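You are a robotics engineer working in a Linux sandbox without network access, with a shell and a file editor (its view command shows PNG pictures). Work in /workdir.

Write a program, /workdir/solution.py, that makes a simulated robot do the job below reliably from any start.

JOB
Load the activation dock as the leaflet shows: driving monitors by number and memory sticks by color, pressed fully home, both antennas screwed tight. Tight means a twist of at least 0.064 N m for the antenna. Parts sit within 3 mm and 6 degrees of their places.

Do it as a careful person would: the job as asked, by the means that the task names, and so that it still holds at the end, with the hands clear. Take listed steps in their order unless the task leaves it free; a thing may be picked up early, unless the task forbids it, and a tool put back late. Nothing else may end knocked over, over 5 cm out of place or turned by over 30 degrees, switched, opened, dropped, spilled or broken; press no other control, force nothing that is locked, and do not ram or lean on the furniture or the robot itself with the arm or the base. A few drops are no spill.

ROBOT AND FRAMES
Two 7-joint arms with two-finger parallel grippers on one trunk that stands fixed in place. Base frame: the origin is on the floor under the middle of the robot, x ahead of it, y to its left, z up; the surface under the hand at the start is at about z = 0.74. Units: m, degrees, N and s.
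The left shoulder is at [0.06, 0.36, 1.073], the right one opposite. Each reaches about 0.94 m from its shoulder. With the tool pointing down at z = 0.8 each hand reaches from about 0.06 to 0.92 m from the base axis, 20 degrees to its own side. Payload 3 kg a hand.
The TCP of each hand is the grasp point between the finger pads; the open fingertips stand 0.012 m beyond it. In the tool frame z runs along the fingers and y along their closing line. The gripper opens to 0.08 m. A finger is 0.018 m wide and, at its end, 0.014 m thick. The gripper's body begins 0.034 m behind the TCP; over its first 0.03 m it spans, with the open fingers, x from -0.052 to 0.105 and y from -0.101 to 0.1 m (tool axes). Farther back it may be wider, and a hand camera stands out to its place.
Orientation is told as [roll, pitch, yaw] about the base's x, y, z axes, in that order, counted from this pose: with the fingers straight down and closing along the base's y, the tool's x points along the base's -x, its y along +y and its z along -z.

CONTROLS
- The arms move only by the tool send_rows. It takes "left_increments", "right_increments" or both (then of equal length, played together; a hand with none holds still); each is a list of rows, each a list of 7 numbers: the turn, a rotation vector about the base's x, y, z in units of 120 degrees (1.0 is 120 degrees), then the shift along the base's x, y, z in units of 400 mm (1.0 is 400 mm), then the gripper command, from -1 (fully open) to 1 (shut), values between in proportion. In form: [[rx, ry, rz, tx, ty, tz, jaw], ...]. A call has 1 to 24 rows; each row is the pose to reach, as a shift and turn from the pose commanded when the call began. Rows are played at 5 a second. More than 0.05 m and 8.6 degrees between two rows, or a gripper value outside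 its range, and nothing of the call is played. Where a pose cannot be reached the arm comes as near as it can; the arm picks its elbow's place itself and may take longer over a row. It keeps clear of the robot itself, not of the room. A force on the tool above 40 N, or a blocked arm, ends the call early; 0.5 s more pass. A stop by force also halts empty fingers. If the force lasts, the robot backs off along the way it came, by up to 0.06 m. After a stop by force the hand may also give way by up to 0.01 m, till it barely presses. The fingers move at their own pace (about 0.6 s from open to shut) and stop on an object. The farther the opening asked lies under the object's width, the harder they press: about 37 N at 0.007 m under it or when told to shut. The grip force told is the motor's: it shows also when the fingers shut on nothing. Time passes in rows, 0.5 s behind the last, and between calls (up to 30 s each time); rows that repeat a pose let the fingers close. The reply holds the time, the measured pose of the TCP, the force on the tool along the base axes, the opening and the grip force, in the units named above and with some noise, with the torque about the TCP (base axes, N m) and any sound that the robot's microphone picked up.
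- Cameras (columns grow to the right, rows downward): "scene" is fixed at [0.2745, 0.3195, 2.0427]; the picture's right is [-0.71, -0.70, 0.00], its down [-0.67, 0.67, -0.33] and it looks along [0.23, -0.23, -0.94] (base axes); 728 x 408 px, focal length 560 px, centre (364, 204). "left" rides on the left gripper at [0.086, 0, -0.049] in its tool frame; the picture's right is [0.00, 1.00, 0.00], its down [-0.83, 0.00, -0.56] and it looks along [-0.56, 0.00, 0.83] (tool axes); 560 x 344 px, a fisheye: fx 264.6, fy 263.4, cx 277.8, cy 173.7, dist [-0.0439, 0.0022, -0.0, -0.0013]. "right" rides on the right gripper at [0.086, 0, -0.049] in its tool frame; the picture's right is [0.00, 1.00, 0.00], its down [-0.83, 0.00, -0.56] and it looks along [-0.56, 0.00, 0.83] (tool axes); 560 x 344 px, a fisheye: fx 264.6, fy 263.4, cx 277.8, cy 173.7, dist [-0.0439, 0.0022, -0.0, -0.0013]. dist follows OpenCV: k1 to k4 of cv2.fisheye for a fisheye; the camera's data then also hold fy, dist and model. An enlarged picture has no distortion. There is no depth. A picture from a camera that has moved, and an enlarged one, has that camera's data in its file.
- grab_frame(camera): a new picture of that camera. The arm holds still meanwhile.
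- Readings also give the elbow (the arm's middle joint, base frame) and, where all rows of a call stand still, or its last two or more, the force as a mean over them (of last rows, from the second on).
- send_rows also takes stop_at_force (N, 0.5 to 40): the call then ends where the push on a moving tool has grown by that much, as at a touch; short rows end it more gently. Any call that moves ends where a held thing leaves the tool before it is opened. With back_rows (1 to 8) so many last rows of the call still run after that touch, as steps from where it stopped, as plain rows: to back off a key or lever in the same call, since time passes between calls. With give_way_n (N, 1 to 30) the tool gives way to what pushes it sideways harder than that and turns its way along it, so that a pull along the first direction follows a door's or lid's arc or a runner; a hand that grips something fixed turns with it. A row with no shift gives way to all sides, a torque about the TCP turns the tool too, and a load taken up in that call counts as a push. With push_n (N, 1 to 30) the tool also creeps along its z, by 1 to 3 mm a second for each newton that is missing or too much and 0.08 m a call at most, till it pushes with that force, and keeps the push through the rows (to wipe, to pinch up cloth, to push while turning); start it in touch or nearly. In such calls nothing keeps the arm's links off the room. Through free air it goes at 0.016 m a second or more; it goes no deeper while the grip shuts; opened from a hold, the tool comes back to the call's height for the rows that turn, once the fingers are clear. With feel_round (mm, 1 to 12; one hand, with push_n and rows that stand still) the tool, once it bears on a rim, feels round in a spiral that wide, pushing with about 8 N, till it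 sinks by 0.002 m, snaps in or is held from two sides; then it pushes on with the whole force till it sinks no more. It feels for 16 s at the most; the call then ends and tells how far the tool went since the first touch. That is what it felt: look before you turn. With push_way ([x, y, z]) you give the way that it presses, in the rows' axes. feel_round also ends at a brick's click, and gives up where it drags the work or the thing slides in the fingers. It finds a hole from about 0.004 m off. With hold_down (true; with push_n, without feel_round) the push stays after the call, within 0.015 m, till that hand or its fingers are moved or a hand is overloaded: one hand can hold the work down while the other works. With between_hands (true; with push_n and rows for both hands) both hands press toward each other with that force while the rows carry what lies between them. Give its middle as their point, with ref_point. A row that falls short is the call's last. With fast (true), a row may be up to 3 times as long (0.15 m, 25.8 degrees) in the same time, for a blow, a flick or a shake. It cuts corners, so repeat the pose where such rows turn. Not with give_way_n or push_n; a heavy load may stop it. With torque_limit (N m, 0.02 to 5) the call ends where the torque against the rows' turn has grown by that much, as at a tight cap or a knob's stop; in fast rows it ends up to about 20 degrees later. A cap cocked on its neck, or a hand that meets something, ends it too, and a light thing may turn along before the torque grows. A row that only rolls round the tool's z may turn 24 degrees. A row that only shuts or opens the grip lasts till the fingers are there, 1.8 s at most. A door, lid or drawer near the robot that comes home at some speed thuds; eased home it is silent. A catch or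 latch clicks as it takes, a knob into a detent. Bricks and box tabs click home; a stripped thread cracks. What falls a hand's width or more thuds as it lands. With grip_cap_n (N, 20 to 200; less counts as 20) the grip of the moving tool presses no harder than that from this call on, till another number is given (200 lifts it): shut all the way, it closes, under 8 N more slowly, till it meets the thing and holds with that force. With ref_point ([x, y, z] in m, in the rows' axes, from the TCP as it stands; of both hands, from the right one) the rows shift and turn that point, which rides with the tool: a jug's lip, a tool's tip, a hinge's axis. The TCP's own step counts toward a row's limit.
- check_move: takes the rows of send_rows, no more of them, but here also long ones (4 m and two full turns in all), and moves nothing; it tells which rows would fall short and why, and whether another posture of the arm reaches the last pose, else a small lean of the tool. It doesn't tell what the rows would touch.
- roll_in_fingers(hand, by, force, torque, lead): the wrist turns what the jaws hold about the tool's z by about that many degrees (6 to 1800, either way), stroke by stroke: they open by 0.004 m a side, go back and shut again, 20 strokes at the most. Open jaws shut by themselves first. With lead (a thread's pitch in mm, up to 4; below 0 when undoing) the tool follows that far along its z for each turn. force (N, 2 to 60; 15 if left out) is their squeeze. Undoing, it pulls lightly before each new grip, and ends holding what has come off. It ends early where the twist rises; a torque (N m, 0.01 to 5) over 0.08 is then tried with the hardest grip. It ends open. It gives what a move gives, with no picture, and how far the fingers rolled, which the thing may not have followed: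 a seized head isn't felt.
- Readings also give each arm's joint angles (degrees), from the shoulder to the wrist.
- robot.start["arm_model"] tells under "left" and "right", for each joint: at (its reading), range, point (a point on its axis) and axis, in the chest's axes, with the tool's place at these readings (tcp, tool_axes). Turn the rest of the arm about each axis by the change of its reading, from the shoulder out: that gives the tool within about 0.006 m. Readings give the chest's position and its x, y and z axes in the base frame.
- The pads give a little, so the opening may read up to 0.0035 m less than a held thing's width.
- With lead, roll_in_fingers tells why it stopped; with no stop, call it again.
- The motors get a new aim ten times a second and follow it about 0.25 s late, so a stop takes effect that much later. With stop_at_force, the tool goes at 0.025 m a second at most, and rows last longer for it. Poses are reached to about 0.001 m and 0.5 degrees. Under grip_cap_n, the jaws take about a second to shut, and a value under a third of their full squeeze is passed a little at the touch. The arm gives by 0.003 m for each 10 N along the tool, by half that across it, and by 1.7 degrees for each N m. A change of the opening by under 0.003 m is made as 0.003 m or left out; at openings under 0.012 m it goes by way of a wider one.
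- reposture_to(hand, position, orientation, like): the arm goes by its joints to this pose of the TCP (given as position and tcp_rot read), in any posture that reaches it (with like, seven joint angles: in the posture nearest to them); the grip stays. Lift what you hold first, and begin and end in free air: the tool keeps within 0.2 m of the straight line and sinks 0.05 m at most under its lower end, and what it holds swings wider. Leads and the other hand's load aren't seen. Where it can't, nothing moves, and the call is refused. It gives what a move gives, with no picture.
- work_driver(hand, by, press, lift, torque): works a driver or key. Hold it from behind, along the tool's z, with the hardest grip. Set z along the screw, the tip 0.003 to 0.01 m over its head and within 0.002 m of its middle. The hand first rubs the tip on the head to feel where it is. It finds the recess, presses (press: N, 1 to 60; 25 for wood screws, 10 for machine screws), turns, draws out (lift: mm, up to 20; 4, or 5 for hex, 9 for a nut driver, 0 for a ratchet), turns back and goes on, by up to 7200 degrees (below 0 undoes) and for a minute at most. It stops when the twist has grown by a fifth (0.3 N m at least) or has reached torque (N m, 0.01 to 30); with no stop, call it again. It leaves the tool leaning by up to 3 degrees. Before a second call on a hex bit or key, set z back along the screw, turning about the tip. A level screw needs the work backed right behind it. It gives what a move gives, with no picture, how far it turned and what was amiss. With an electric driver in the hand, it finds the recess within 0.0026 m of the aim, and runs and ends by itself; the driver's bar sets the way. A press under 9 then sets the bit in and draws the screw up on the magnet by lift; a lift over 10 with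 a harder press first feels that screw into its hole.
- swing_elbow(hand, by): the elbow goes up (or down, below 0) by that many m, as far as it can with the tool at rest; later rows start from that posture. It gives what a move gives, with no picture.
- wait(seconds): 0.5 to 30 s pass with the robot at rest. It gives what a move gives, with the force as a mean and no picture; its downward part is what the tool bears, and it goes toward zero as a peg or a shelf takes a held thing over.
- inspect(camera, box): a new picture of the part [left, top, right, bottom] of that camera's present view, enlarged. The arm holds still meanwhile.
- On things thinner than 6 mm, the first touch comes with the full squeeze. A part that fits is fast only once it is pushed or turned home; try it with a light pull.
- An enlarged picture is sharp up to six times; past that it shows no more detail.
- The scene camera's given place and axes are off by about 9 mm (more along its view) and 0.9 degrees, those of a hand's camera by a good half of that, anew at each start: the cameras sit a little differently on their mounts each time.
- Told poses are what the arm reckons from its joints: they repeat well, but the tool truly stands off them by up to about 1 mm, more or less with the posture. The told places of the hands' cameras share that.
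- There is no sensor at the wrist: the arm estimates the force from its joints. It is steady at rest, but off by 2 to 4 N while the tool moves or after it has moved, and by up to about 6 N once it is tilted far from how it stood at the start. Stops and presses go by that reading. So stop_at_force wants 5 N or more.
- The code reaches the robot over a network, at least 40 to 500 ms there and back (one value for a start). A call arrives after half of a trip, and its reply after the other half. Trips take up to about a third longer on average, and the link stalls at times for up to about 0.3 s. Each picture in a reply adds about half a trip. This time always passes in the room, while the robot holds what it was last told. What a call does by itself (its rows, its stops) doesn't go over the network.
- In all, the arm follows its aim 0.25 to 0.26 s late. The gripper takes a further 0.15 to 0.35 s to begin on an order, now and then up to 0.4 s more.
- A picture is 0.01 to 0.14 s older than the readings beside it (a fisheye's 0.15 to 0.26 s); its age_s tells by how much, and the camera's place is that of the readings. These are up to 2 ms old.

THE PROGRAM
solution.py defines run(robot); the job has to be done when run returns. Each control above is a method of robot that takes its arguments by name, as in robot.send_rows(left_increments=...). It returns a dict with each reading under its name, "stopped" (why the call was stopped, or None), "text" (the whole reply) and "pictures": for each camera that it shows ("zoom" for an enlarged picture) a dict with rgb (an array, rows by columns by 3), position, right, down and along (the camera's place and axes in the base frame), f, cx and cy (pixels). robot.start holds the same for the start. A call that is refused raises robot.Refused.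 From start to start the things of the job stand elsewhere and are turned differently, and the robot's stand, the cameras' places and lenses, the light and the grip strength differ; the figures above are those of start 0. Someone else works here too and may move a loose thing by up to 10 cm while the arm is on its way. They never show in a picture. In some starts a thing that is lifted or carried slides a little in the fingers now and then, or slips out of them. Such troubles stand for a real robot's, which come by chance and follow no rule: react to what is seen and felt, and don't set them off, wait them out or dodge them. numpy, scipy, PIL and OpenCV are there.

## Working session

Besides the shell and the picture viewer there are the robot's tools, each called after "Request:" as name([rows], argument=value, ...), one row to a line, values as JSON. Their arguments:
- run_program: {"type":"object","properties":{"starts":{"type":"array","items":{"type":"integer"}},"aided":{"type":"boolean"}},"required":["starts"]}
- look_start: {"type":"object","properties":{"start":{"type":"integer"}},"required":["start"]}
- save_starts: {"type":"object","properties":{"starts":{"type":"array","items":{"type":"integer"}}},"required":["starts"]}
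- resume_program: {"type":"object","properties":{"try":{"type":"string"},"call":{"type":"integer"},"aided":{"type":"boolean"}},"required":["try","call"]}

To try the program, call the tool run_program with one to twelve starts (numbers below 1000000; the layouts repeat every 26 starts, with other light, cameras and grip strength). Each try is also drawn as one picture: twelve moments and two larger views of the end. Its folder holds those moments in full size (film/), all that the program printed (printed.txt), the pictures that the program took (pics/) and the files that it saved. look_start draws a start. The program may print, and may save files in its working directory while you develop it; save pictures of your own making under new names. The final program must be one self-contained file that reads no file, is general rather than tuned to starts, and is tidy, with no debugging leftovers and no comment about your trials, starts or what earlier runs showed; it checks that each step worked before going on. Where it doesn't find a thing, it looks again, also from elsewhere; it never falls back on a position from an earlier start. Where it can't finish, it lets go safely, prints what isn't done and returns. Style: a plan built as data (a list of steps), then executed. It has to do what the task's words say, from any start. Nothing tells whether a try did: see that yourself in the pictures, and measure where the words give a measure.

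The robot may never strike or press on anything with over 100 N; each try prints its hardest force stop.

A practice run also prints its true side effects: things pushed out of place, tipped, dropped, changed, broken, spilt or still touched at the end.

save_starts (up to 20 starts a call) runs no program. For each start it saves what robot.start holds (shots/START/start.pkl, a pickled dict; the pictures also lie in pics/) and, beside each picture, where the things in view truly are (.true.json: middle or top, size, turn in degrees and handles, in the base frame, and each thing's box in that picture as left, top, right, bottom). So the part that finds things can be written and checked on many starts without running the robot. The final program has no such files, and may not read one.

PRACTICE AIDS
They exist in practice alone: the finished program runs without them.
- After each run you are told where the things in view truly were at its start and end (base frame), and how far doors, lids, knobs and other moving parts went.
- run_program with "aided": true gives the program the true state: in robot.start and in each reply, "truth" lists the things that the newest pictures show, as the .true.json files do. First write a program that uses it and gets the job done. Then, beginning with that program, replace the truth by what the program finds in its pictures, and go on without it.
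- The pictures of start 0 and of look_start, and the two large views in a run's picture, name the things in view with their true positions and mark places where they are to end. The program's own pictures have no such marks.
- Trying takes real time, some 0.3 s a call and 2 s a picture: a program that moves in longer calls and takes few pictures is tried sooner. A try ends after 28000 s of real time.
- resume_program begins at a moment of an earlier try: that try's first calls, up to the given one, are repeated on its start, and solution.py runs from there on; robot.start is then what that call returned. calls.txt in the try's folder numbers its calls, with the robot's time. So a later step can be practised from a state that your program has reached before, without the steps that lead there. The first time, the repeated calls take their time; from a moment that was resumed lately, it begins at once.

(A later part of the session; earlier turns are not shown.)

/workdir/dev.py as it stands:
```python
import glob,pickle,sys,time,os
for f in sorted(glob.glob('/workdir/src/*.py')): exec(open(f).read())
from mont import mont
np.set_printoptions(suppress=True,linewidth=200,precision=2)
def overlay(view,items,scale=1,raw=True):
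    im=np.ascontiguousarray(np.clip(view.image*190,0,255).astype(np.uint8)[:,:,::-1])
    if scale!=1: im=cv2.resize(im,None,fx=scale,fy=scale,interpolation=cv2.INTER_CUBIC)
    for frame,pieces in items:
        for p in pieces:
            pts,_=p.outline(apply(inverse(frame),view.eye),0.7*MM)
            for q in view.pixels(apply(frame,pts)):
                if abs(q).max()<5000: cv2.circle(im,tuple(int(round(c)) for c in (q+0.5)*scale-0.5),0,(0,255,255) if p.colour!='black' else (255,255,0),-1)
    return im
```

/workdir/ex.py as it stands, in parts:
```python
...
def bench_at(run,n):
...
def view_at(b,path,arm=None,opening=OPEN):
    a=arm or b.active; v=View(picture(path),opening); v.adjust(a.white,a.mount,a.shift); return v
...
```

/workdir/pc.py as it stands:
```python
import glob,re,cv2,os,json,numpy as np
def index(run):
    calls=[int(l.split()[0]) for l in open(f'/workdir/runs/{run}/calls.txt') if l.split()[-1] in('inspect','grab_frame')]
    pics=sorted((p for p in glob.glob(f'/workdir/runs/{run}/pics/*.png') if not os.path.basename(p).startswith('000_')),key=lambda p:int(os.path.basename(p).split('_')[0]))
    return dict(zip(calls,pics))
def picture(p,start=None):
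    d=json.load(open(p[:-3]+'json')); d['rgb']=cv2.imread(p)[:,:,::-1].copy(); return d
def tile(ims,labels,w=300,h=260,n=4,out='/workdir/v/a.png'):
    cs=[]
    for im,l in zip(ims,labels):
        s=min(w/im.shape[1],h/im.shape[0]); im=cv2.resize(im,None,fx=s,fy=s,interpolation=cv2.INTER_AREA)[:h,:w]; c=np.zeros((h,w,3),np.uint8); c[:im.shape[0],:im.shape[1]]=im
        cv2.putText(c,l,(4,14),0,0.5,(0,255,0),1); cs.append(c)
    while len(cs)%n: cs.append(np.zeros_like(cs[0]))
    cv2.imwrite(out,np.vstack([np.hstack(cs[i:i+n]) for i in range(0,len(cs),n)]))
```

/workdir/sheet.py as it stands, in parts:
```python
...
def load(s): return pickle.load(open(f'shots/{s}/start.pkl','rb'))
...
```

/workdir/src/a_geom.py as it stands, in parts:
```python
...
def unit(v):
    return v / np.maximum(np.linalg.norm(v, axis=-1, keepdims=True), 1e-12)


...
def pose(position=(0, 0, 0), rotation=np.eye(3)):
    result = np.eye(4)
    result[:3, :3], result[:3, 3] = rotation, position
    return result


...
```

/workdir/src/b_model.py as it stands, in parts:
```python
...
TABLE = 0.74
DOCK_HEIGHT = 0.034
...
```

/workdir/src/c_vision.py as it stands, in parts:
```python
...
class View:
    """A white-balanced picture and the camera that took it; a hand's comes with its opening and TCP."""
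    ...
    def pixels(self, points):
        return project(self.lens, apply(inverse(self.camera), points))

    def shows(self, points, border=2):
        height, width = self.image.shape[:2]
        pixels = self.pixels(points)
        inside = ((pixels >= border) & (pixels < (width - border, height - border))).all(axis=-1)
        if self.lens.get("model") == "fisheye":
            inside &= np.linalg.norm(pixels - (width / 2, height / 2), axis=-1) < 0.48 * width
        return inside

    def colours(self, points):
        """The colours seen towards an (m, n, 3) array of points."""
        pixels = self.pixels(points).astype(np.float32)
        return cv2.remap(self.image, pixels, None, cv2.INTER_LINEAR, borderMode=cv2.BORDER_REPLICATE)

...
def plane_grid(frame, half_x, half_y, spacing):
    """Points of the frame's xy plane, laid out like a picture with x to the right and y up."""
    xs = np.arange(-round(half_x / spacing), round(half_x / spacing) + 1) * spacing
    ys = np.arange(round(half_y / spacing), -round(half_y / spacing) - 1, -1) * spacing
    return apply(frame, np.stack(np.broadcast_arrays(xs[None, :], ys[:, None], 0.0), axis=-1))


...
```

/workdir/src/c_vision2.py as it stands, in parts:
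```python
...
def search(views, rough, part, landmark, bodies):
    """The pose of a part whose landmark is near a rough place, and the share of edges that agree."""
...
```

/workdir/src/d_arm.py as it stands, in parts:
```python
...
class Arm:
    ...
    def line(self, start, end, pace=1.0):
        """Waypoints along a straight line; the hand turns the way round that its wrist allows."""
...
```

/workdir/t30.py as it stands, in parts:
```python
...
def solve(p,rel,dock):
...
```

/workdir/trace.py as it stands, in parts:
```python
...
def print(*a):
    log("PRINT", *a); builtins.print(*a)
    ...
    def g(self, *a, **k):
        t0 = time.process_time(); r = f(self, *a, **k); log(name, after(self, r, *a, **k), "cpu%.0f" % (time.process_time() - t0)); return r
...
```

View /workdir/v/a.png

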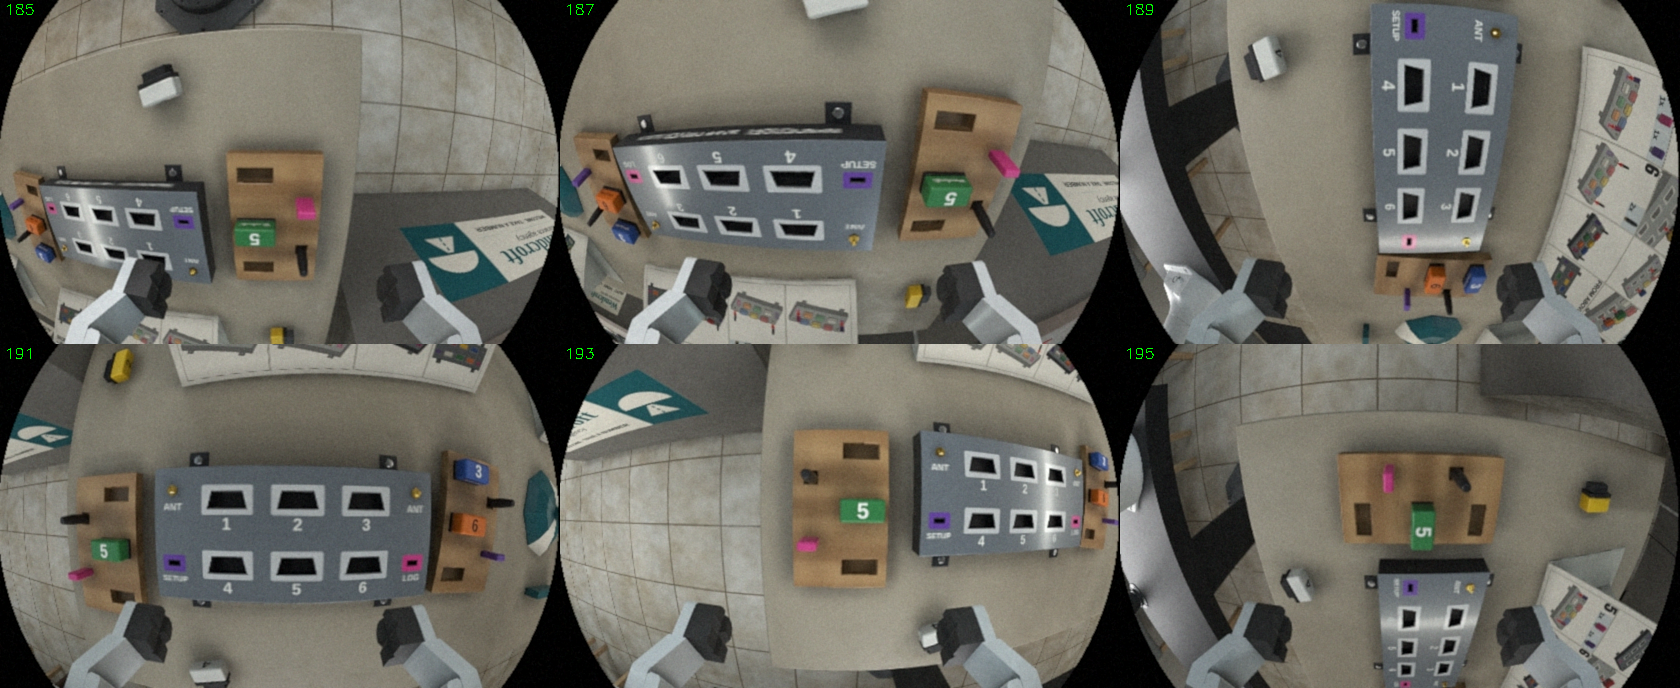

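View /workdir/runs/033_start145/film/11_2168s.png

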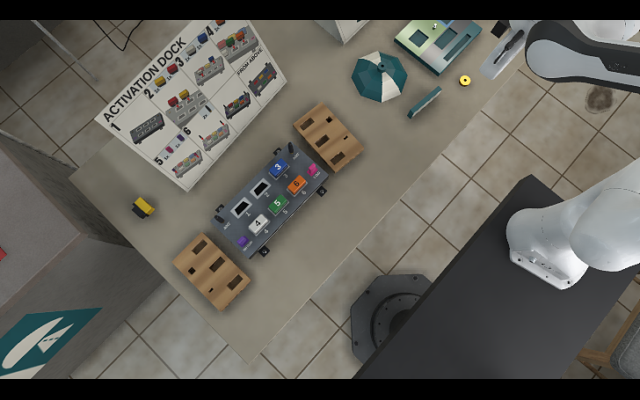

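```bash
cd /workdir; cat > t48.py <<'EOF'
from ex import *
ims=[];L=[]
for k in [0,1,3,5,7,9,12,15,19,22,9017,9026]:
    s=pickle.load(open(f'shots/{k}/start.pkl','rb')); ims.append(s['pictures']['scene']['rgb'][:,:,::-1].copy()); L.append(str(k))
tile(ims,L,w=560,h=315,n=3)
EOF
python t48.py
```

```text
(no output)
```

View /workdir/v/a.png

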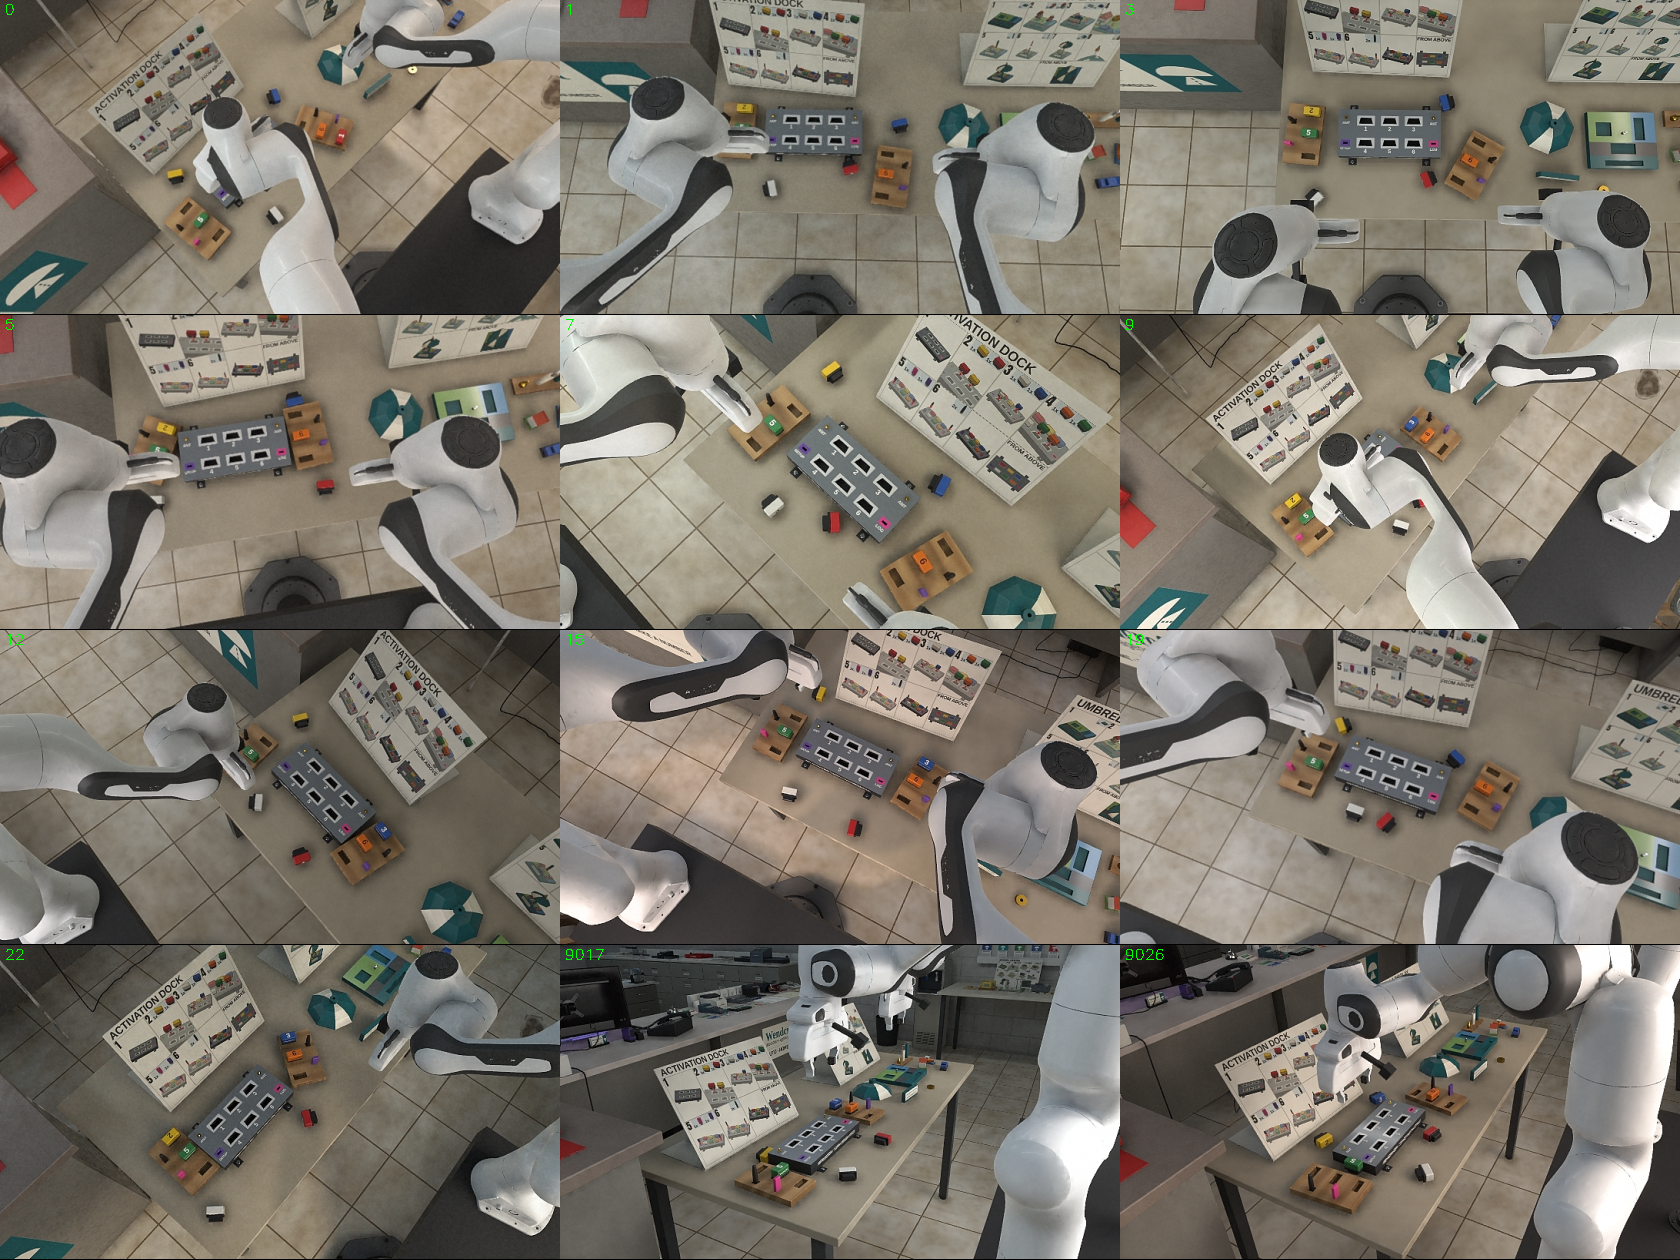

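```bash
cd /workdir; cat > t48.py <<'EOF'
from ex import *
ims=[];L=[]
for k in [0,9,3,22,9017,9026]:
    s=pickle.load(open(f'shots/{k}/start.pkl','rb')); im=s['pictures']['scene']['rgb'][:,:,::-1].copy()
    im=cv2.resize(cv2.convertScaleAbs(im[:,:300],alpha=1.5),None,fx=2,fy=2,interpolation=cv2.INTER_CUBIC)
    for x in range(0,600,100): cv2.line(im,(x,0),(x,8),(0,255,0))
    ims.append(im); L.append(str(k))
tile(ims,L,w=600,h=816,n=3)
EOF
python t48.py; cat docks.json | head -c 300
```

```text
{"0": [0.6859999999999997, 0.08599999999999963, 1], "1": [0.7119999999999997, -0.0600000000000005, 1], "2": [0.6779999999999997, 0.0519999999999996, -1], "3": [0.7679999999999998, 0.0479999999999996, 1], "4": [0.6319999999999997, 0.03799999999999959, 0], "5": [0.6219999999999997, 0.09599999999999964
```

View /workdir/v/a.png

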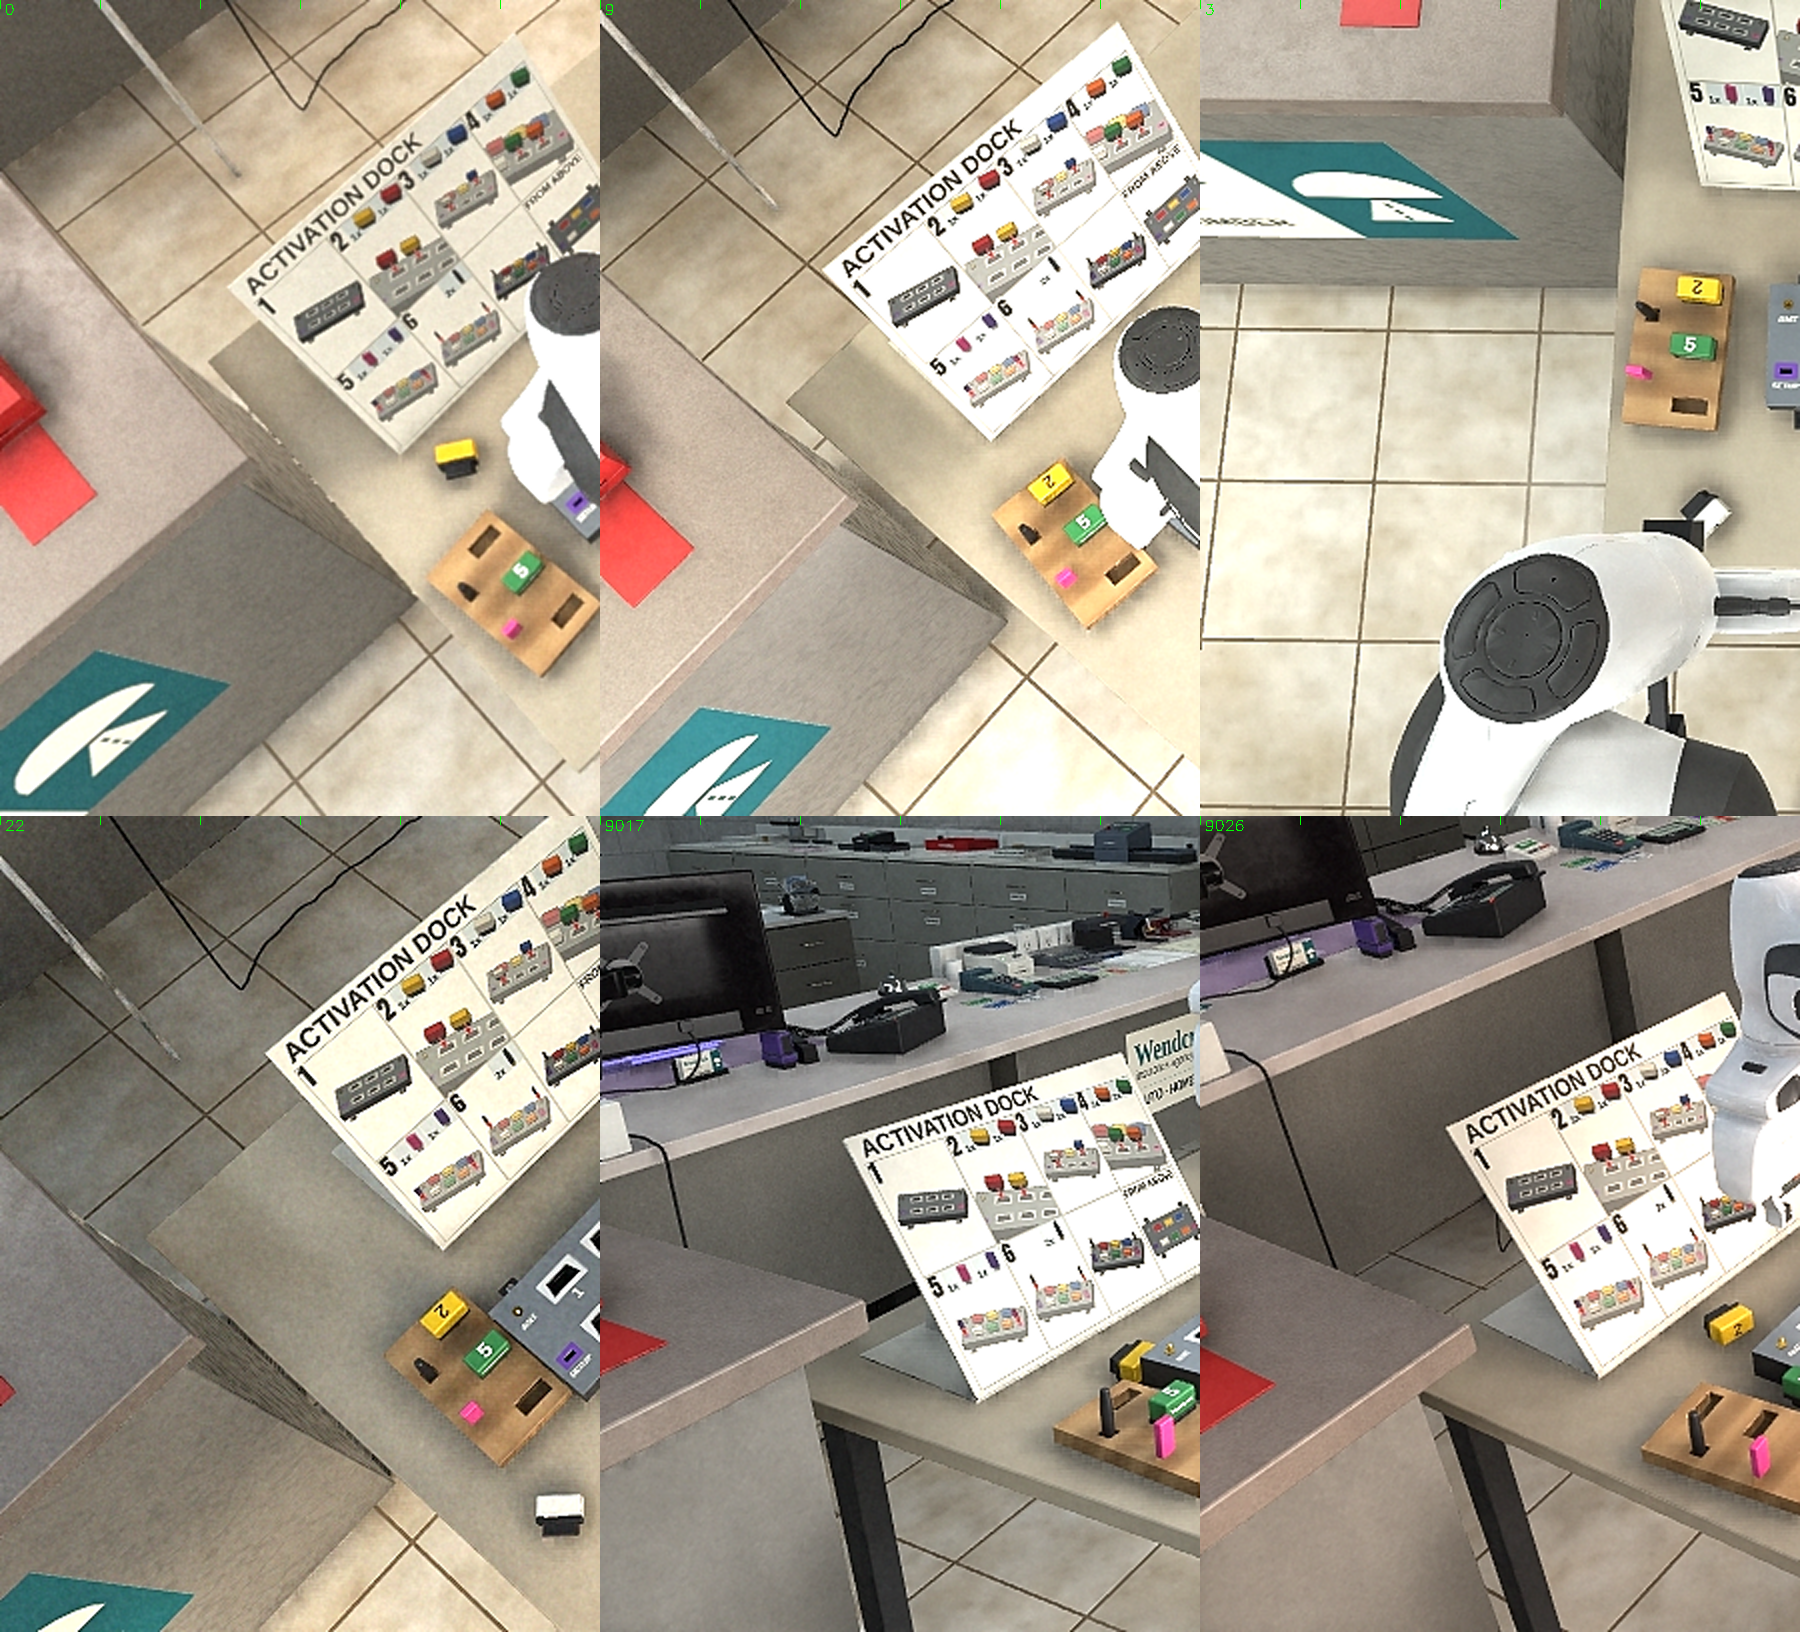

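```bash
cd /workdir; cat > t48.py <<'EOF'
from ex import *
def ray(k,px):
    s=pickle.load(open(f'shots/{k}/start.pkl','rb')); v=View(s['pictures']['scene'])
    T=json.load(open(f'shots/{k}/pics/000_scene.true.json')); T=T if isinstance(T,list) else T.get('things',T)
    sign=next(t for t in T if t['name'] in('display sign',))
    dock=np.array(sign['centre'])+(0.123,0.49,0); dock[2]=0.774
    L=v.lens; d=v.told[:3,:3]@unit(np.array([(px[0]/2-L['cx'])/L['f'],(px[1]/2-L['cy'])/L['f'],1]))
    return v.eye-dock,d
def tri(obs):
    R=[]
    for k,p in obs.items():
        try: R.append(ray(k,p))
        except StopIteration: print('skip',k)
    A=sum(np.eye(3)-np.outer(d,d) for o,d in R); x=np.linalg.solve(A,sum((np.eye(3)-np.outer(d,d))@o for o,d in R))
    print(x*1000,[round(np.linalg.norm(np.cross(x-o,d))*1000) for o,d in R])
tri({0:(247,459),9:(249,497),3:(351,101),22:(194,520),9017:(267,486),9026:(267,509)})
tri({0:(210,358),9:(187,401),22:(149,424),9017:(214,585),9026:(222,576)})
# table edges from calibrated hand views
run='033_start145'; I=index(run); b=bench_at(run,119)
for k,pts in {185:[(361,37),(200,32),(60,58),(335,290)],193:[(765-560,345-344),(771-560,665-344),(950-560,665-344)],195:[(1238-1120,426-344),(1450-1120,410-344),(1275-1120,600-344)]}.items():
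    v=view_at(b,I[k],b.arms[0]); g=plane_grid(pose((0.7,0.1,TABLE)),0.5,0.6,0.002).reshape(-1,3); P=v.pixels(g)
    print(k,[((g[np.linalg.norm(P-p,axis=1).argmin()]-b.dock[:3,3])*1000)[:2].round().tolist() for p in pts])
v=view_at(b,I[185],b.arms[0]); g=plane_grid(pose((0.7,0.6,0)),0.8,0.8,0.004).reshape(-1,3); P=v.pixels(g)
print([((g[np.linalg.norm(P-p,axis=1).argmin()]-b.dock[:3,3])*1000)[:2].round().tolist() for p in [(355,193),(450,190),(530,188)]])
EOF
python t48.py
```

```text
[208.92 351.46 117.72] [11, 23, 14, 4, 7, 4]
[436.03 309.27 -72.61] [8, 47, 26, 39, 41]
185 [[-249.0, 333.0], [-253.0, 153.0], [-267.0, -87.0], [109.0, 331.0]]
193 [[207.0, 343.0], [-249.0, 335.0], [-259.0, 67.0]]
195 [[-247.0, 333.0], [5.0, 337.0], [-249.0, 59.0]]
[[267.0, 575.0], [263.0, 1111.0], [195.0, 1355.0]]
```

```bash
cd /workdir; cat > t49.py <<'EOF'
import glob,re,numpy as np
rows=[]
for f in sorted(glob.glob('runs/0[23]*_start*/trace.txt')):
    L=open(f).read().split('\n'); dock=None; last=None
    for i,l in enumerate(L):
        m=re.search(r'calibrate \[(.*?)\]',l)
        if m: dock=np.array(m[1].split(),float)
        m=re.search(r'examine (\S+ \S+) . a=\S+ \[(.*?)\]',l)
        if m: last=(m[1],np.array(m[2].split(),float))
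        if 'choose' in l: ch=re.search(r'pick=\[(.*?)\] place=\[(.*?)\] goal=\[(.*?)\]',l)
        if 'held thing left' in l and 'p=[' in l and dock is not None and last:
            p=np.array(re.search(r'p=\[(.*?)\]',l)[1].split(),float)
            nxt=next((re.search(r'examine (\S+ \S+) . a=\S+ \[(.*?)\]',k) for k in L[i:] if 'examine '+last[0] in k),None)
            e=np.array(nxt[2].split(),float) if nxt else np.full(3,np.nan)
            rows.append((p[2]-740,np.linalg.norm((e-p)[:2]),f.split('/')[1],last[0],(p-dock)[:2].round(),np.linalg.norm((p-last[1])[:2]).round(),'hop' if ' hop ' in l else '',ch[1].split()[1],ch[2].split()[1]))
for r in sorted(rows,key=lambda r:r[0]): print('%.0f %.0f'%r[:2],*r[2:])
EOF
python t49.py
```

```text
37 5 033_start140 monitor 4 [-189.   74.] 204.0  4. 4.
38 16 026_start89 monitor 1 [-115.  -55.] 18.0  52. -38.
43 52 032_start135 monitor 1 [-176. -169.] 71.0  0. -0.
45 12 026_start102 monitor 1 [-146. -151.] 12.0  -28. 62.
47 53 032_start130 monitor 4 [-170.   38.] 0.0  0. 0.
54 4 032_start130 monitor 4 [-172.   35.] 87.0  -28. 62.
59 48 029_start105 monitor 3 [-174.  -43.] 39.0  -32. 58.
63 4 032_start131 monitor 2 [ 66. 221.] 4.0  24. 24.
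64 36 024_start75 monitor 2 [-176.  -29.] 51.0  -32. 58.
66 35 029_start111 monitor 4 [-174.   42.] 50.0  -32. 58.
68 77 029_start111 monitor 4 [-178.   26.] 15.0  -28. 62.
76 21 022_start6 monitor 2 [-174.  -56.] 16.0  0. 0.
77 39 022_start13 monitor 1 [-154.  -73.] 44.0  0. -0.
78 39 022_start23 monitor 6 [-92. -58.] 14.0  0. 0.
78 17 022_start13 monitor 2 [-4. -7.] 169.0  0. 0.
78 106 022_start6 monitor 1 [-30.  10.] 219.0  0. 0.
84 27 024_start61 monitor 1 [33. 71.] 272.0  0. -0.
84 23 024_start73 monitor 6 [  -6. -211.] 23.0  0. 0.
85 87 024_start53 monitor 6 [-107. -179.] 49.0  0. 0.
85 97 024_start58 monitor 1 [-173. -125.] 23.0  0. 0.
85 13 024_start58 monitor 1 [34. 69.] 258.0  0. -0.
90 56 029_start117 monitor 1 [-94.   1.] 87.0  0. -0.
90 99 032_start131 monitor 4 [-145.   92.] 47.0  0. 0.
90 nan 026_start89 monitor 4 [-179.   80.] 11.0  8. 8.
91 60 026_start92 monitor 1 [-140.   11.] 31.0  0. 0.
91 48 029_start113 monitor 1 [-91. -12.] 121.0  0. -0.
91 111 032_start130 monitor 4 [-147.   29.] 26.0  8. 8.
91 69 029_start116 monitor 4 [-163.   43.] 8.0  0. -0.
91 161 029_start111 monitor 4 [-69.  63.] 104.0  0. -0.
93 12 029_start111 monitor 3 [ 100. -148.] 30.0  24. 24.
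93 46 029_start107 monitor 1 [-0. 64.] 170.0  -16. -16.
93 4 029_start117 monitor 6 [-33. -70.] 0.0  0. -0.
94 43 029_start107 monitor 1 [-82.  20.] 97.0  -16. -16.
95 21 024_start55 monitor 3 [ 30. -70.] 211.0  16. 16.
95 41 033_start146 monitor 1 [33. 71.] 259.0  -8. -8.
97 1 024_start58 pink stick [ -34. -126.] 416.0  -8. -8.
100 39 024_start75 monitor 2 [-127.  -44.] 89.0  8. 8.
100 144 024_start55 monitor 2 [-73.  20.] 99.0  24. 24.
102 528 024_start75 right antenna [  63. -253.] 35.0  -8. -8.
104 139 022_start12 monitor 5 [-56. 101.] 130.0  0. -0.
105 94 029_start107 monitor 2 [-170.   41.] 294.0  0. 0.
106 25 033_start144 monitor 2 [108. 157.] 2.0  4. 4.
108 72 032_start135 right antenna [  44. -154.] 88.0  0. 0.
110 31 029_start106 monitor 3 [109. -16.] 6.0  8. 8.
111 56 033_start142 monitor 3 [  -7. -167.] 56.0  -24. -24.
115 5 024_start75 monitor 5 [-70. 233.] 5.0  0. -0.
117 68 026_start93 monitor 5 [-23. 188.] 27.0  0. 0.
118 13 033_start139 monitor 2 [100. 194.] 12.0  -8. -8.
119 7 032_start137 monitor 5 [-42. 219.] 6.0  0. 0.
120 68 029_start106 monitor 3 [117. -44.] 8.0  20. 20.
135 6 032_start137 monitor 3 [-173.  -34.] 8.0  52. -38.
147 185 033_start145 monitor 1 [-200. -106.] 17.0  -28. 62.
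157 30 032_start9029 monitor 3 [-176.  -42.] 6.0 hop 52. -38.
```

```bash
cd /workdir; cat > t50.py <<'EOF'
from ex import *
ims=[];L=[]
for run in ('033_start145','033_start139','033_start144','033_start150'):
    I=index(run); n=min(int(re.search(r'state_(\d+)',f)[1]) for f in glob.glob(f'runs/{run}/state_*.pkl')); b=bench_at(run,n)
    ks=[k for k in sorted(I) if 'right' in I[k]][:6]
    for k in (ks[2],ks[4],ks[5]):
        v=view_at(b,I[k],b.arms[1]); g=plane_grid(b.dock@pose((0.45,0.1,-DOCK_HEIGHT)),0.3,0.35,0.0015)
        im=np.ascontiguousarray(np.clip(v.colours(g)*190,0,255).astype(np.uint8)[:,:,::-1])*v.shows(g)[...,None].astype(np.uint8)
        for x in range(200,800,100): cv2.line(im,(int((x-150)/1.5),0),(int((x-150)/1.5),999),(0,255,0),1) if x in(400,500) else None
        for y in (0,200): cv2.line(im,(0,int((450-y)/1.5)),(999,int((450-y)/1.5)),(0,255,0),1)
        ims.append(im); L.append(run[-3:])
tile(ims,L,w=400,h=467,n=6)
EOF
python t50.py
```

```text
(no output)
```

```bash
cd /workdir; ls; wc -l src/*.py
```

```text
__pycache__
ba.py
body.py
cols.py
data.py
dev.py
docks.json
docks.py
dv.py
ed.py
ex.py
fake.py
fitdims.py
harness.py
kin.py
lib0.py
mk.sh
mont.py
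pc.py
pics
resume.py
runs
sh.sh
sheet.py
shots
solution.py
src
start0
state_5.pkl
t1.py
t10.py
t11.py
t12.py
t13.py
t14.py
t15.py
t16.py
t17.py
t18.py
t19.py
t2.py
t20.py
t21.py
t22.py
t23.py
t24.py
t25.py
t26.py
t27.py
t28.py
t29.py
t3.py
t30.py
t31.py
t32.py
t33.py
t34.py
t35.py
t36.py
t37.py
t38.py
t39.py
t4.py
t40.py
t41.py
t42.py
t43.py
t44.py
t45.py
t46.py
t47.py
t48.py
t49.py
t5.py
t50.py
t6.py
t7.py
t8.py
t9.py
tr.py
trace.py
v
   185 src/a_geom.py
   132 src/b_model.py
   346 src/c_vision.py
   259 src/c_vision2.py
   298 src/d_arm.py
   329 src/e_plan.py
   280 src/f_bench.py
   360 src/g_job.py
  2189 total
```

```bash
cd /workdir; cat src/a_geom.py src/b_model.py
```

```text
"""Load the activation dock: six driving monitors, two memory sticks, two antennas.

The hand cameras are calibrated on the dock. Every part is found by fitting its shape to
close-up pictures, and every grasp is chosen for reach and for clearance from all known things.
Lengths are in metres, angles in degrees, poses are 4 x 4 matrices in the base frame.
"""
import itertools
from dataclasses import dataclass, replace
from typing import Callable

import cv2
import numpy as np
from scipy.spatial import ConvexHull
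from scipy.spatial.transform import Rotation


class Trouble(Exception):
    """A step did not work out; it may be tried again."""


class Lost(Trouble):
    """A thing is not where it was last seen."""


class Refusal(Trouble):
    """The robot did not take a call."""


class OutOfReach(Trouble):
    """An arm could not follow its rows."""


# ---------------------------------------------------------------- geometry

MM = 0.001
X, Y, Z = np.eye(3)


def unit(v):
    return v / np.maximum(np.linalg.norm(v, axis=-1, keepdims=True), 1e-12)


def turn(axis, degrees):
    return Rotation.from_rotvec(unit(np.asarray(axis, float)) * np.radians(degrees)).as_matrix()


def pose(position=(0, 0, 0), rotation=np.eye(3)):
    result = np.eye(4)
    result[:3, :3], result[:3, 3] = rotation, position
    return result


def inverse(frame):
    return pose(-frame[:3, :3].T @ frame[:3, 3], frame[:3, :3].T)


def apply(frame, points):
    return np.asarray(points, float) @ frame[:3, :3].T + frame[:3, 3]


def shifted(frame, shift):
    return pose(frame[:3, 3] + shift, frame[:3, :3])


def turned(frame, axis, degrees, about=None):
    """The frame turned about a base-frame axis through its origin, or through `about`."""
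    about = frame[:3, 3] if about is None else about
    rotation = turn(axis, degrees)
    return pose(about + rotation @ (frame[:3, 3] - about), rotation @ frame[:3, :3])


def nudged(frame, step):
    """The frame after a small shift (step[:3]) and turn (step[3:], radians) about its origin."""
    return pose(frame[:3, 3] + step[:3], Rotation.from_rotvec(step[3:]).as_matrix() @ frame[:3, :3])


def difference(frame, reference):
    """The step that nudges `reference` onto `frame`."""
    rotation = Rotation.from_matrix(frame[:3, :3] @ reference[:3, :3].T)
    return np.r_[frame[:3, 3] - reference[:3, 3], rotation.as_rotvec()]


def gap(frame, reference):
    """Distance and angle between two poses."""
    step = difference(frame, reference)
    return np.linalg.norm(step[:3]), np.degrees(np.linalg.norm(step[3:]))


def angle_between(a, b):
    return np.degrees(np.arccos(np.clip(unit(a) @ unit(b), -1, 1)))


def heading(v):
    return np.degrees(np.arctan2(v[1], v[0]))


def wrapped(degrees):
    return (degrees + 180) % 360 - 180


def dot(a, b):
    return (a * b).sum(axis=-1, keepdims=True)


def facing(direction):
    """A rotation whose z lies along the direction."""
    along = unit(direction)
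    across = unit(np.cross(along, np.eye(3)[np.argmin(np.abs(along))]))
    return np.array([across, np.cross(along, across), along]).T


def cube(centre, half):
    return centre + np.array(half) * np.array(list(itertools.product((-1, 1), repeat=3)))


def flat_pose(x, y, z, yaw):
    return pose((x, y, z), turn(Z, yaw))


def raised(frame, height):
    """The frame lifted to at least this height."""
    return shifted(frame, max(0, height - frame[2, 3]) * Z)


class Piece:
    """A convex solid: the hull of some corners (given in mm), rounded off by a radius."""

    def __init__(self, corners, radius=0.0, colour=None):
        self.corners = np.array(corners, float) * MM
        self.radius = radius * MM
        self.colour = colour
        self.planes = np.unique(ConvexHull(self.corners).equations.round(7), axis=0)
        self.planes[:, 3] -= self.radius
        self.middle = self.corners.mean(axis=0)
        self.extremes = self.corners + self.radius * np.sign(self.corners - self.middle)
        self.size = np.linalg.norm(self.extremes - self.middle, axis=1).max()

    def distance(self, points):
        """How far each point lies outside (a lower bound; below 0 inside)."""
        return (points @ self.planes[:, :3].T + self.planes[:, 3]).max(axis=-1)

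    def surface(self, spacing):
        """Points spread over the surface."""
        low, high = self.extremes.min(axis=0), self.extremes.max(axis=0)
        axes = [np.linspace(a, b, int(np.ceil((b - a) / spacing)) + 1) for a, b in zip(low, high)]
        points = np.stack(np.meshgrid(*axes), axis=-1).reshape(-1, 3)
        heights = points @ self.planes[:, :3].T + self.planes[:, 3]
        distance = heights.max(axis=1, keepdims=True)
        points = points - distance * self.planes[heights.argmax(axis=1), :3]
        return points[np.abs(distance[:, 0]) < 0.5 * spacing]

    def crossing(self, eye, points, margin=0.0):
        """Where the rays from the eye to the points enter, in ray lengths; inf where they miss."""
        height = self.planes[:, :3] @ eye + self.planes[:, 3] - margin
        slope = (points - eye) @ self.planes[:, :3].T
        at = -height / np.where(np.abs(slope) < 1e-12, 1e-12, slope)
        enter = np.where(slope < 0, at, -np.inf).max(axis=1)
        leave = np.where(slope >= 0, at, np.inf).min(axis=1)
        return np.where((enter < leave) & (leave > 0), enter, np.inf)

    def outline(self, eye, spacing):
        """Points along the silhouette seen from the eye, with their outward normals."""
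        local = (self.corners - eye) @ facing(self.middle - eye)
        flat = (1000 * local[:, :2] / local[:, 2:]).astype(np.float32)
        ring = self.corners[cv2.convexHull(flat, returnPoints=False)[:, 0]]
        points, normals = [np.empty((0, 3))], [np.empty((0, 3))]
        for a, b in zip(ring, np.roll(ring, -1, axis=0)):
            normal = np.cross(a - eye, b - eye)
            count = int(round(np.linalg.norm(normal) / np.linalg.norm(a - eye) / spacing))
            normal = unit(normal) * np.sign(normal @ (a - self.middle))
            share = (np.arange(count)[:, None] + 0.5) / max(count, 1)
            points.append(a + share * (b - a) + self.radius * normal)
            normals.append(np.tile(normal, (count, 1)))
        return np.vstack(points), np.vstack(normals)


def block(xs, ys, zs, radius=0.0, colour=None):
    spans = [(low + radius, high - radius) for low, high in (xs, ys, zs)]
    return Piece(list(itertools.product(*spans)), radius, colour)


def lathe(levels, colour=None, sides=16):
    """A solid of revolution about z from (z, radius) pairs."""
    angles = np.arange(sides) * 2 * np.pi / sides
    return Piece([(r * np.cos(a), r * np.sin(a), z) for z, r in levels for a in angles], 0, colour)


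# ---------------------------------------------------------------- the things

TABLE = 0.74
DOCK_HEIGHT = 0.034
HOLDER_HEIGHT = 0.020
PLUG_DEPTH = 0.012

# Hue, its tolerance (degrees) and the least saturation, after balancing on the dock's white.
COLOURS = {"red": (0, 11, 0.42), "orange": (22, 11, 0.60), "yellow": (47, 11, 0.42),
           "green": (126, 28, 0.22), "blue": (220, 16, 0.28), "purple": (280, 32, 0.19),
           "pink": (336, 17, 0.34), "wood": (30, 11, 0.29), "gold": (43, 11, 0.50)}

# The dock's origin is on its top face, amid the sockets; x runs right and y back (mm).
SOCKETS = {1: (-70, 33), 2: (0, 33), 3: (70, 33), 4: (-70, -33), 5: (0, -33), 6: (70, -33)}
PORTS = {"purple": (-128, -33), "pink": (128, -33)}
STUDS = {"left": (-128, 43), "right": (128, 43)}
MONITOR_COLOURS = {1: "red", 2: "yellow", 3: "blue", 4: "white", 5: "green", 6: "orange"}

ON_A_FACE, ON_AN_EDGE = (turn(X, 90), turn(X, -90)), (turn(Y, -90), turn(Y, 90))


def obd_plug():
    corners = [(side * (half - inset), y - np.sign(y) * inset, z) for side in (-1, 1)
               for half, y in ((19, -8), (15, 8)) for z, inset in ((-8, 0), (-18.7, 0), (-20, 0.9))]
    return Piece(corners, 0, "black")


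@dataclass(eq=False)
class Part:
    """A thing to be fitted. Its z points up when it is home; its plug or nut is at the bottom."""

    name: str
    shape: list
    core: tuple          # opposite corners (mm) of the region that the pads should press on
    grips: tuple         # (closing axis, width, drawback)
    rests: tuple         # the attitudes in which it may be laid on the table
    slot: tuple          # where its origin belongs, in the dock's frame (mm)
    number: int = None
    round: bool = False
    pose: np.ndarray = None
    home: np.ndarray = None
    pressed: bool = False    # by the fingertips, since it was last taken
    tight: bool = False      # snapped, pressed or screwed home
    eyes: tuple = ()         # where it has been looked at from since it was last taken

    @property
    def corners(self):
        return np.vstack([piece.extremes for piece in self.shape])

    @property
    def landmarks(self):
        """The pieces by whose colour it can be spotted; upside down, a monitor shows only its plug."""
        return self.shape[::2]

    @property
    def centre(self):
        return self.pose[:3, 3]


def monitor(number, colour):
    """x runs along its length, y towards the narrow side of the plug and the top of its number."""
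    shape = [block((-23, 23), (-12, 12), (-2, 20), 3, colour),
             block((-23, 23), (-12, 12), (-8, -2), 0.7, "black"), obd_plug()]
    return Part(f"monitor {number}", shape, ((-20, -9, -6), (20, 9, 17)),
                ((Y, 0.024, 0), (X, 0.046, 0.3), (Z, 0.040, 0.6)),
                (np.eye(3), *ON_A_FACE, *ON_AN_EDGE), (*SOCKETS[number], 8), number)


def stick(colour):
    shape = [block((-9.5, 9.5), (-4.5, 4.5), (-13, 25), 2, colour),
             block((-6, 6), (-2.25, 2.25), (-25, -13))]
    return Part(f"{colour} stick", shape, ((-8, -4, -11), (8, 4, 23)),
                ((Y, 0.009, 0), (X, 0.019, 0.2), (Z, 0.050, 0.6)),
                ON_A_FACE + ON_AN_EDGE, (*PORTS[colour], 13))


def antenna(side):
    shape = [lathe([(-21, 6.4), (9, 6.5), (29.6, 4.7), (31, 3.4)], "black"),
             lathe([(-31, 6.1), (-21, 6.1)], "gold")]
    return Part(f"{side} antenna", shape, ((-3, -3, -16), (3, 3, 14)),
                ((Y, 0.013, 0), (Z, 0.062, 1.0)), ON_AN_EDGE[:1], (*STUDS[side], 33), round=True)


HOLDER_SHAPE = [block((-53, 53), (-90, 90), (-10, 10), 0, "wood")]

DOCK_SHAPE = [block((-150, 150), (-72, 68), (-34, 0))]
DOCK_SHAPE += [block((x - 12, x + 12), ys, (-34, -30), 0, "black")
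               for x in (-112, 112) for ys in ((-96, -72), (68, 92))]
DOCK_SHAPE += [block((x - 5, x + 5), (y - 5, y + 5), (0, 12)) for x, y in STUDS.values()]


def rectangle(x, y, half_x, half_y):
    return [(x - half_x, y - half_y), (x + half_x, y - half_y),
            (x + half_x, y + half_y), (x - half_x, y + half_y)]


def dock_marks():
    """The dock's printed frames and its openings: (corners anticlockwise in mm, colour)."""
    marks = []
    for x, y in SOCKETS.values():
        marks.append((rectangle(x, y, 26.1, 15.1), "white"))
        marks.append(([(x - 20.2, y - 9), (x + 20.2, y - 9), (x + 15.7, y + 9), (x - 15.7, y + 9)],
                      "black"))
    for colour, (x, y) in PORTS.items():
        marks.append((rectangle(x, y, 13, 9), colour))
    return marks


DOCK_MARKS = dock_marks()
DOCK_PRINT = [Piece([(x, y, z) for x, y in corners for z in (-1, 0)], 0, colour)
              for corners, colour in DOCK_MARKS]

# The leaflet's origin is the middle of its foot; it leans back along y.
LEAFLET_SHAPE = [Piece([(x, y, z) for x in (-210, 210) for y, z in ((0, 0), (193, 265), (193, 0))],
                       0, "white")]

# Another job's things stand to the right of the work area; the hands stay above them.
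NEIGHBOUR_SHAPE = [Piece([(x, y, z) for y in (-260, 300)
                          for x, z in ((400, -34), (430, 30), (800, 30), (800, -34))])]

# The gripper in the tool frame. A finger's y counts outwards from its pad.
FINGER = [block((-10.3, 10.3), (0, 14.5), (-3, 12.4)),
          Piece([(x, y, z) for x in (-11, 11)
                 for y, z in ((0, -3), (14.5, -3), (26.5, -25), (26.5, -34), (0, -34))])]
PALM = [Piece([(x, y, z) for y in (-101, 101) for half, z in ((21, -34), (31, -60), (31, -100))
               for x in (-half, half)]),
        block((-53, -20), (-20, 20), (-84, -44))]
CAMERA_HOUSING = Piece([(x, y, z) for y in (-28, 28) for x, z in (
    (20, -60), (78, -43), (99, -49), (112, -69), (100, -105), (20, -105))])
WRIST = lathe([(-270, 62), (-130, 58), (-100, 46)], sides=8)
```

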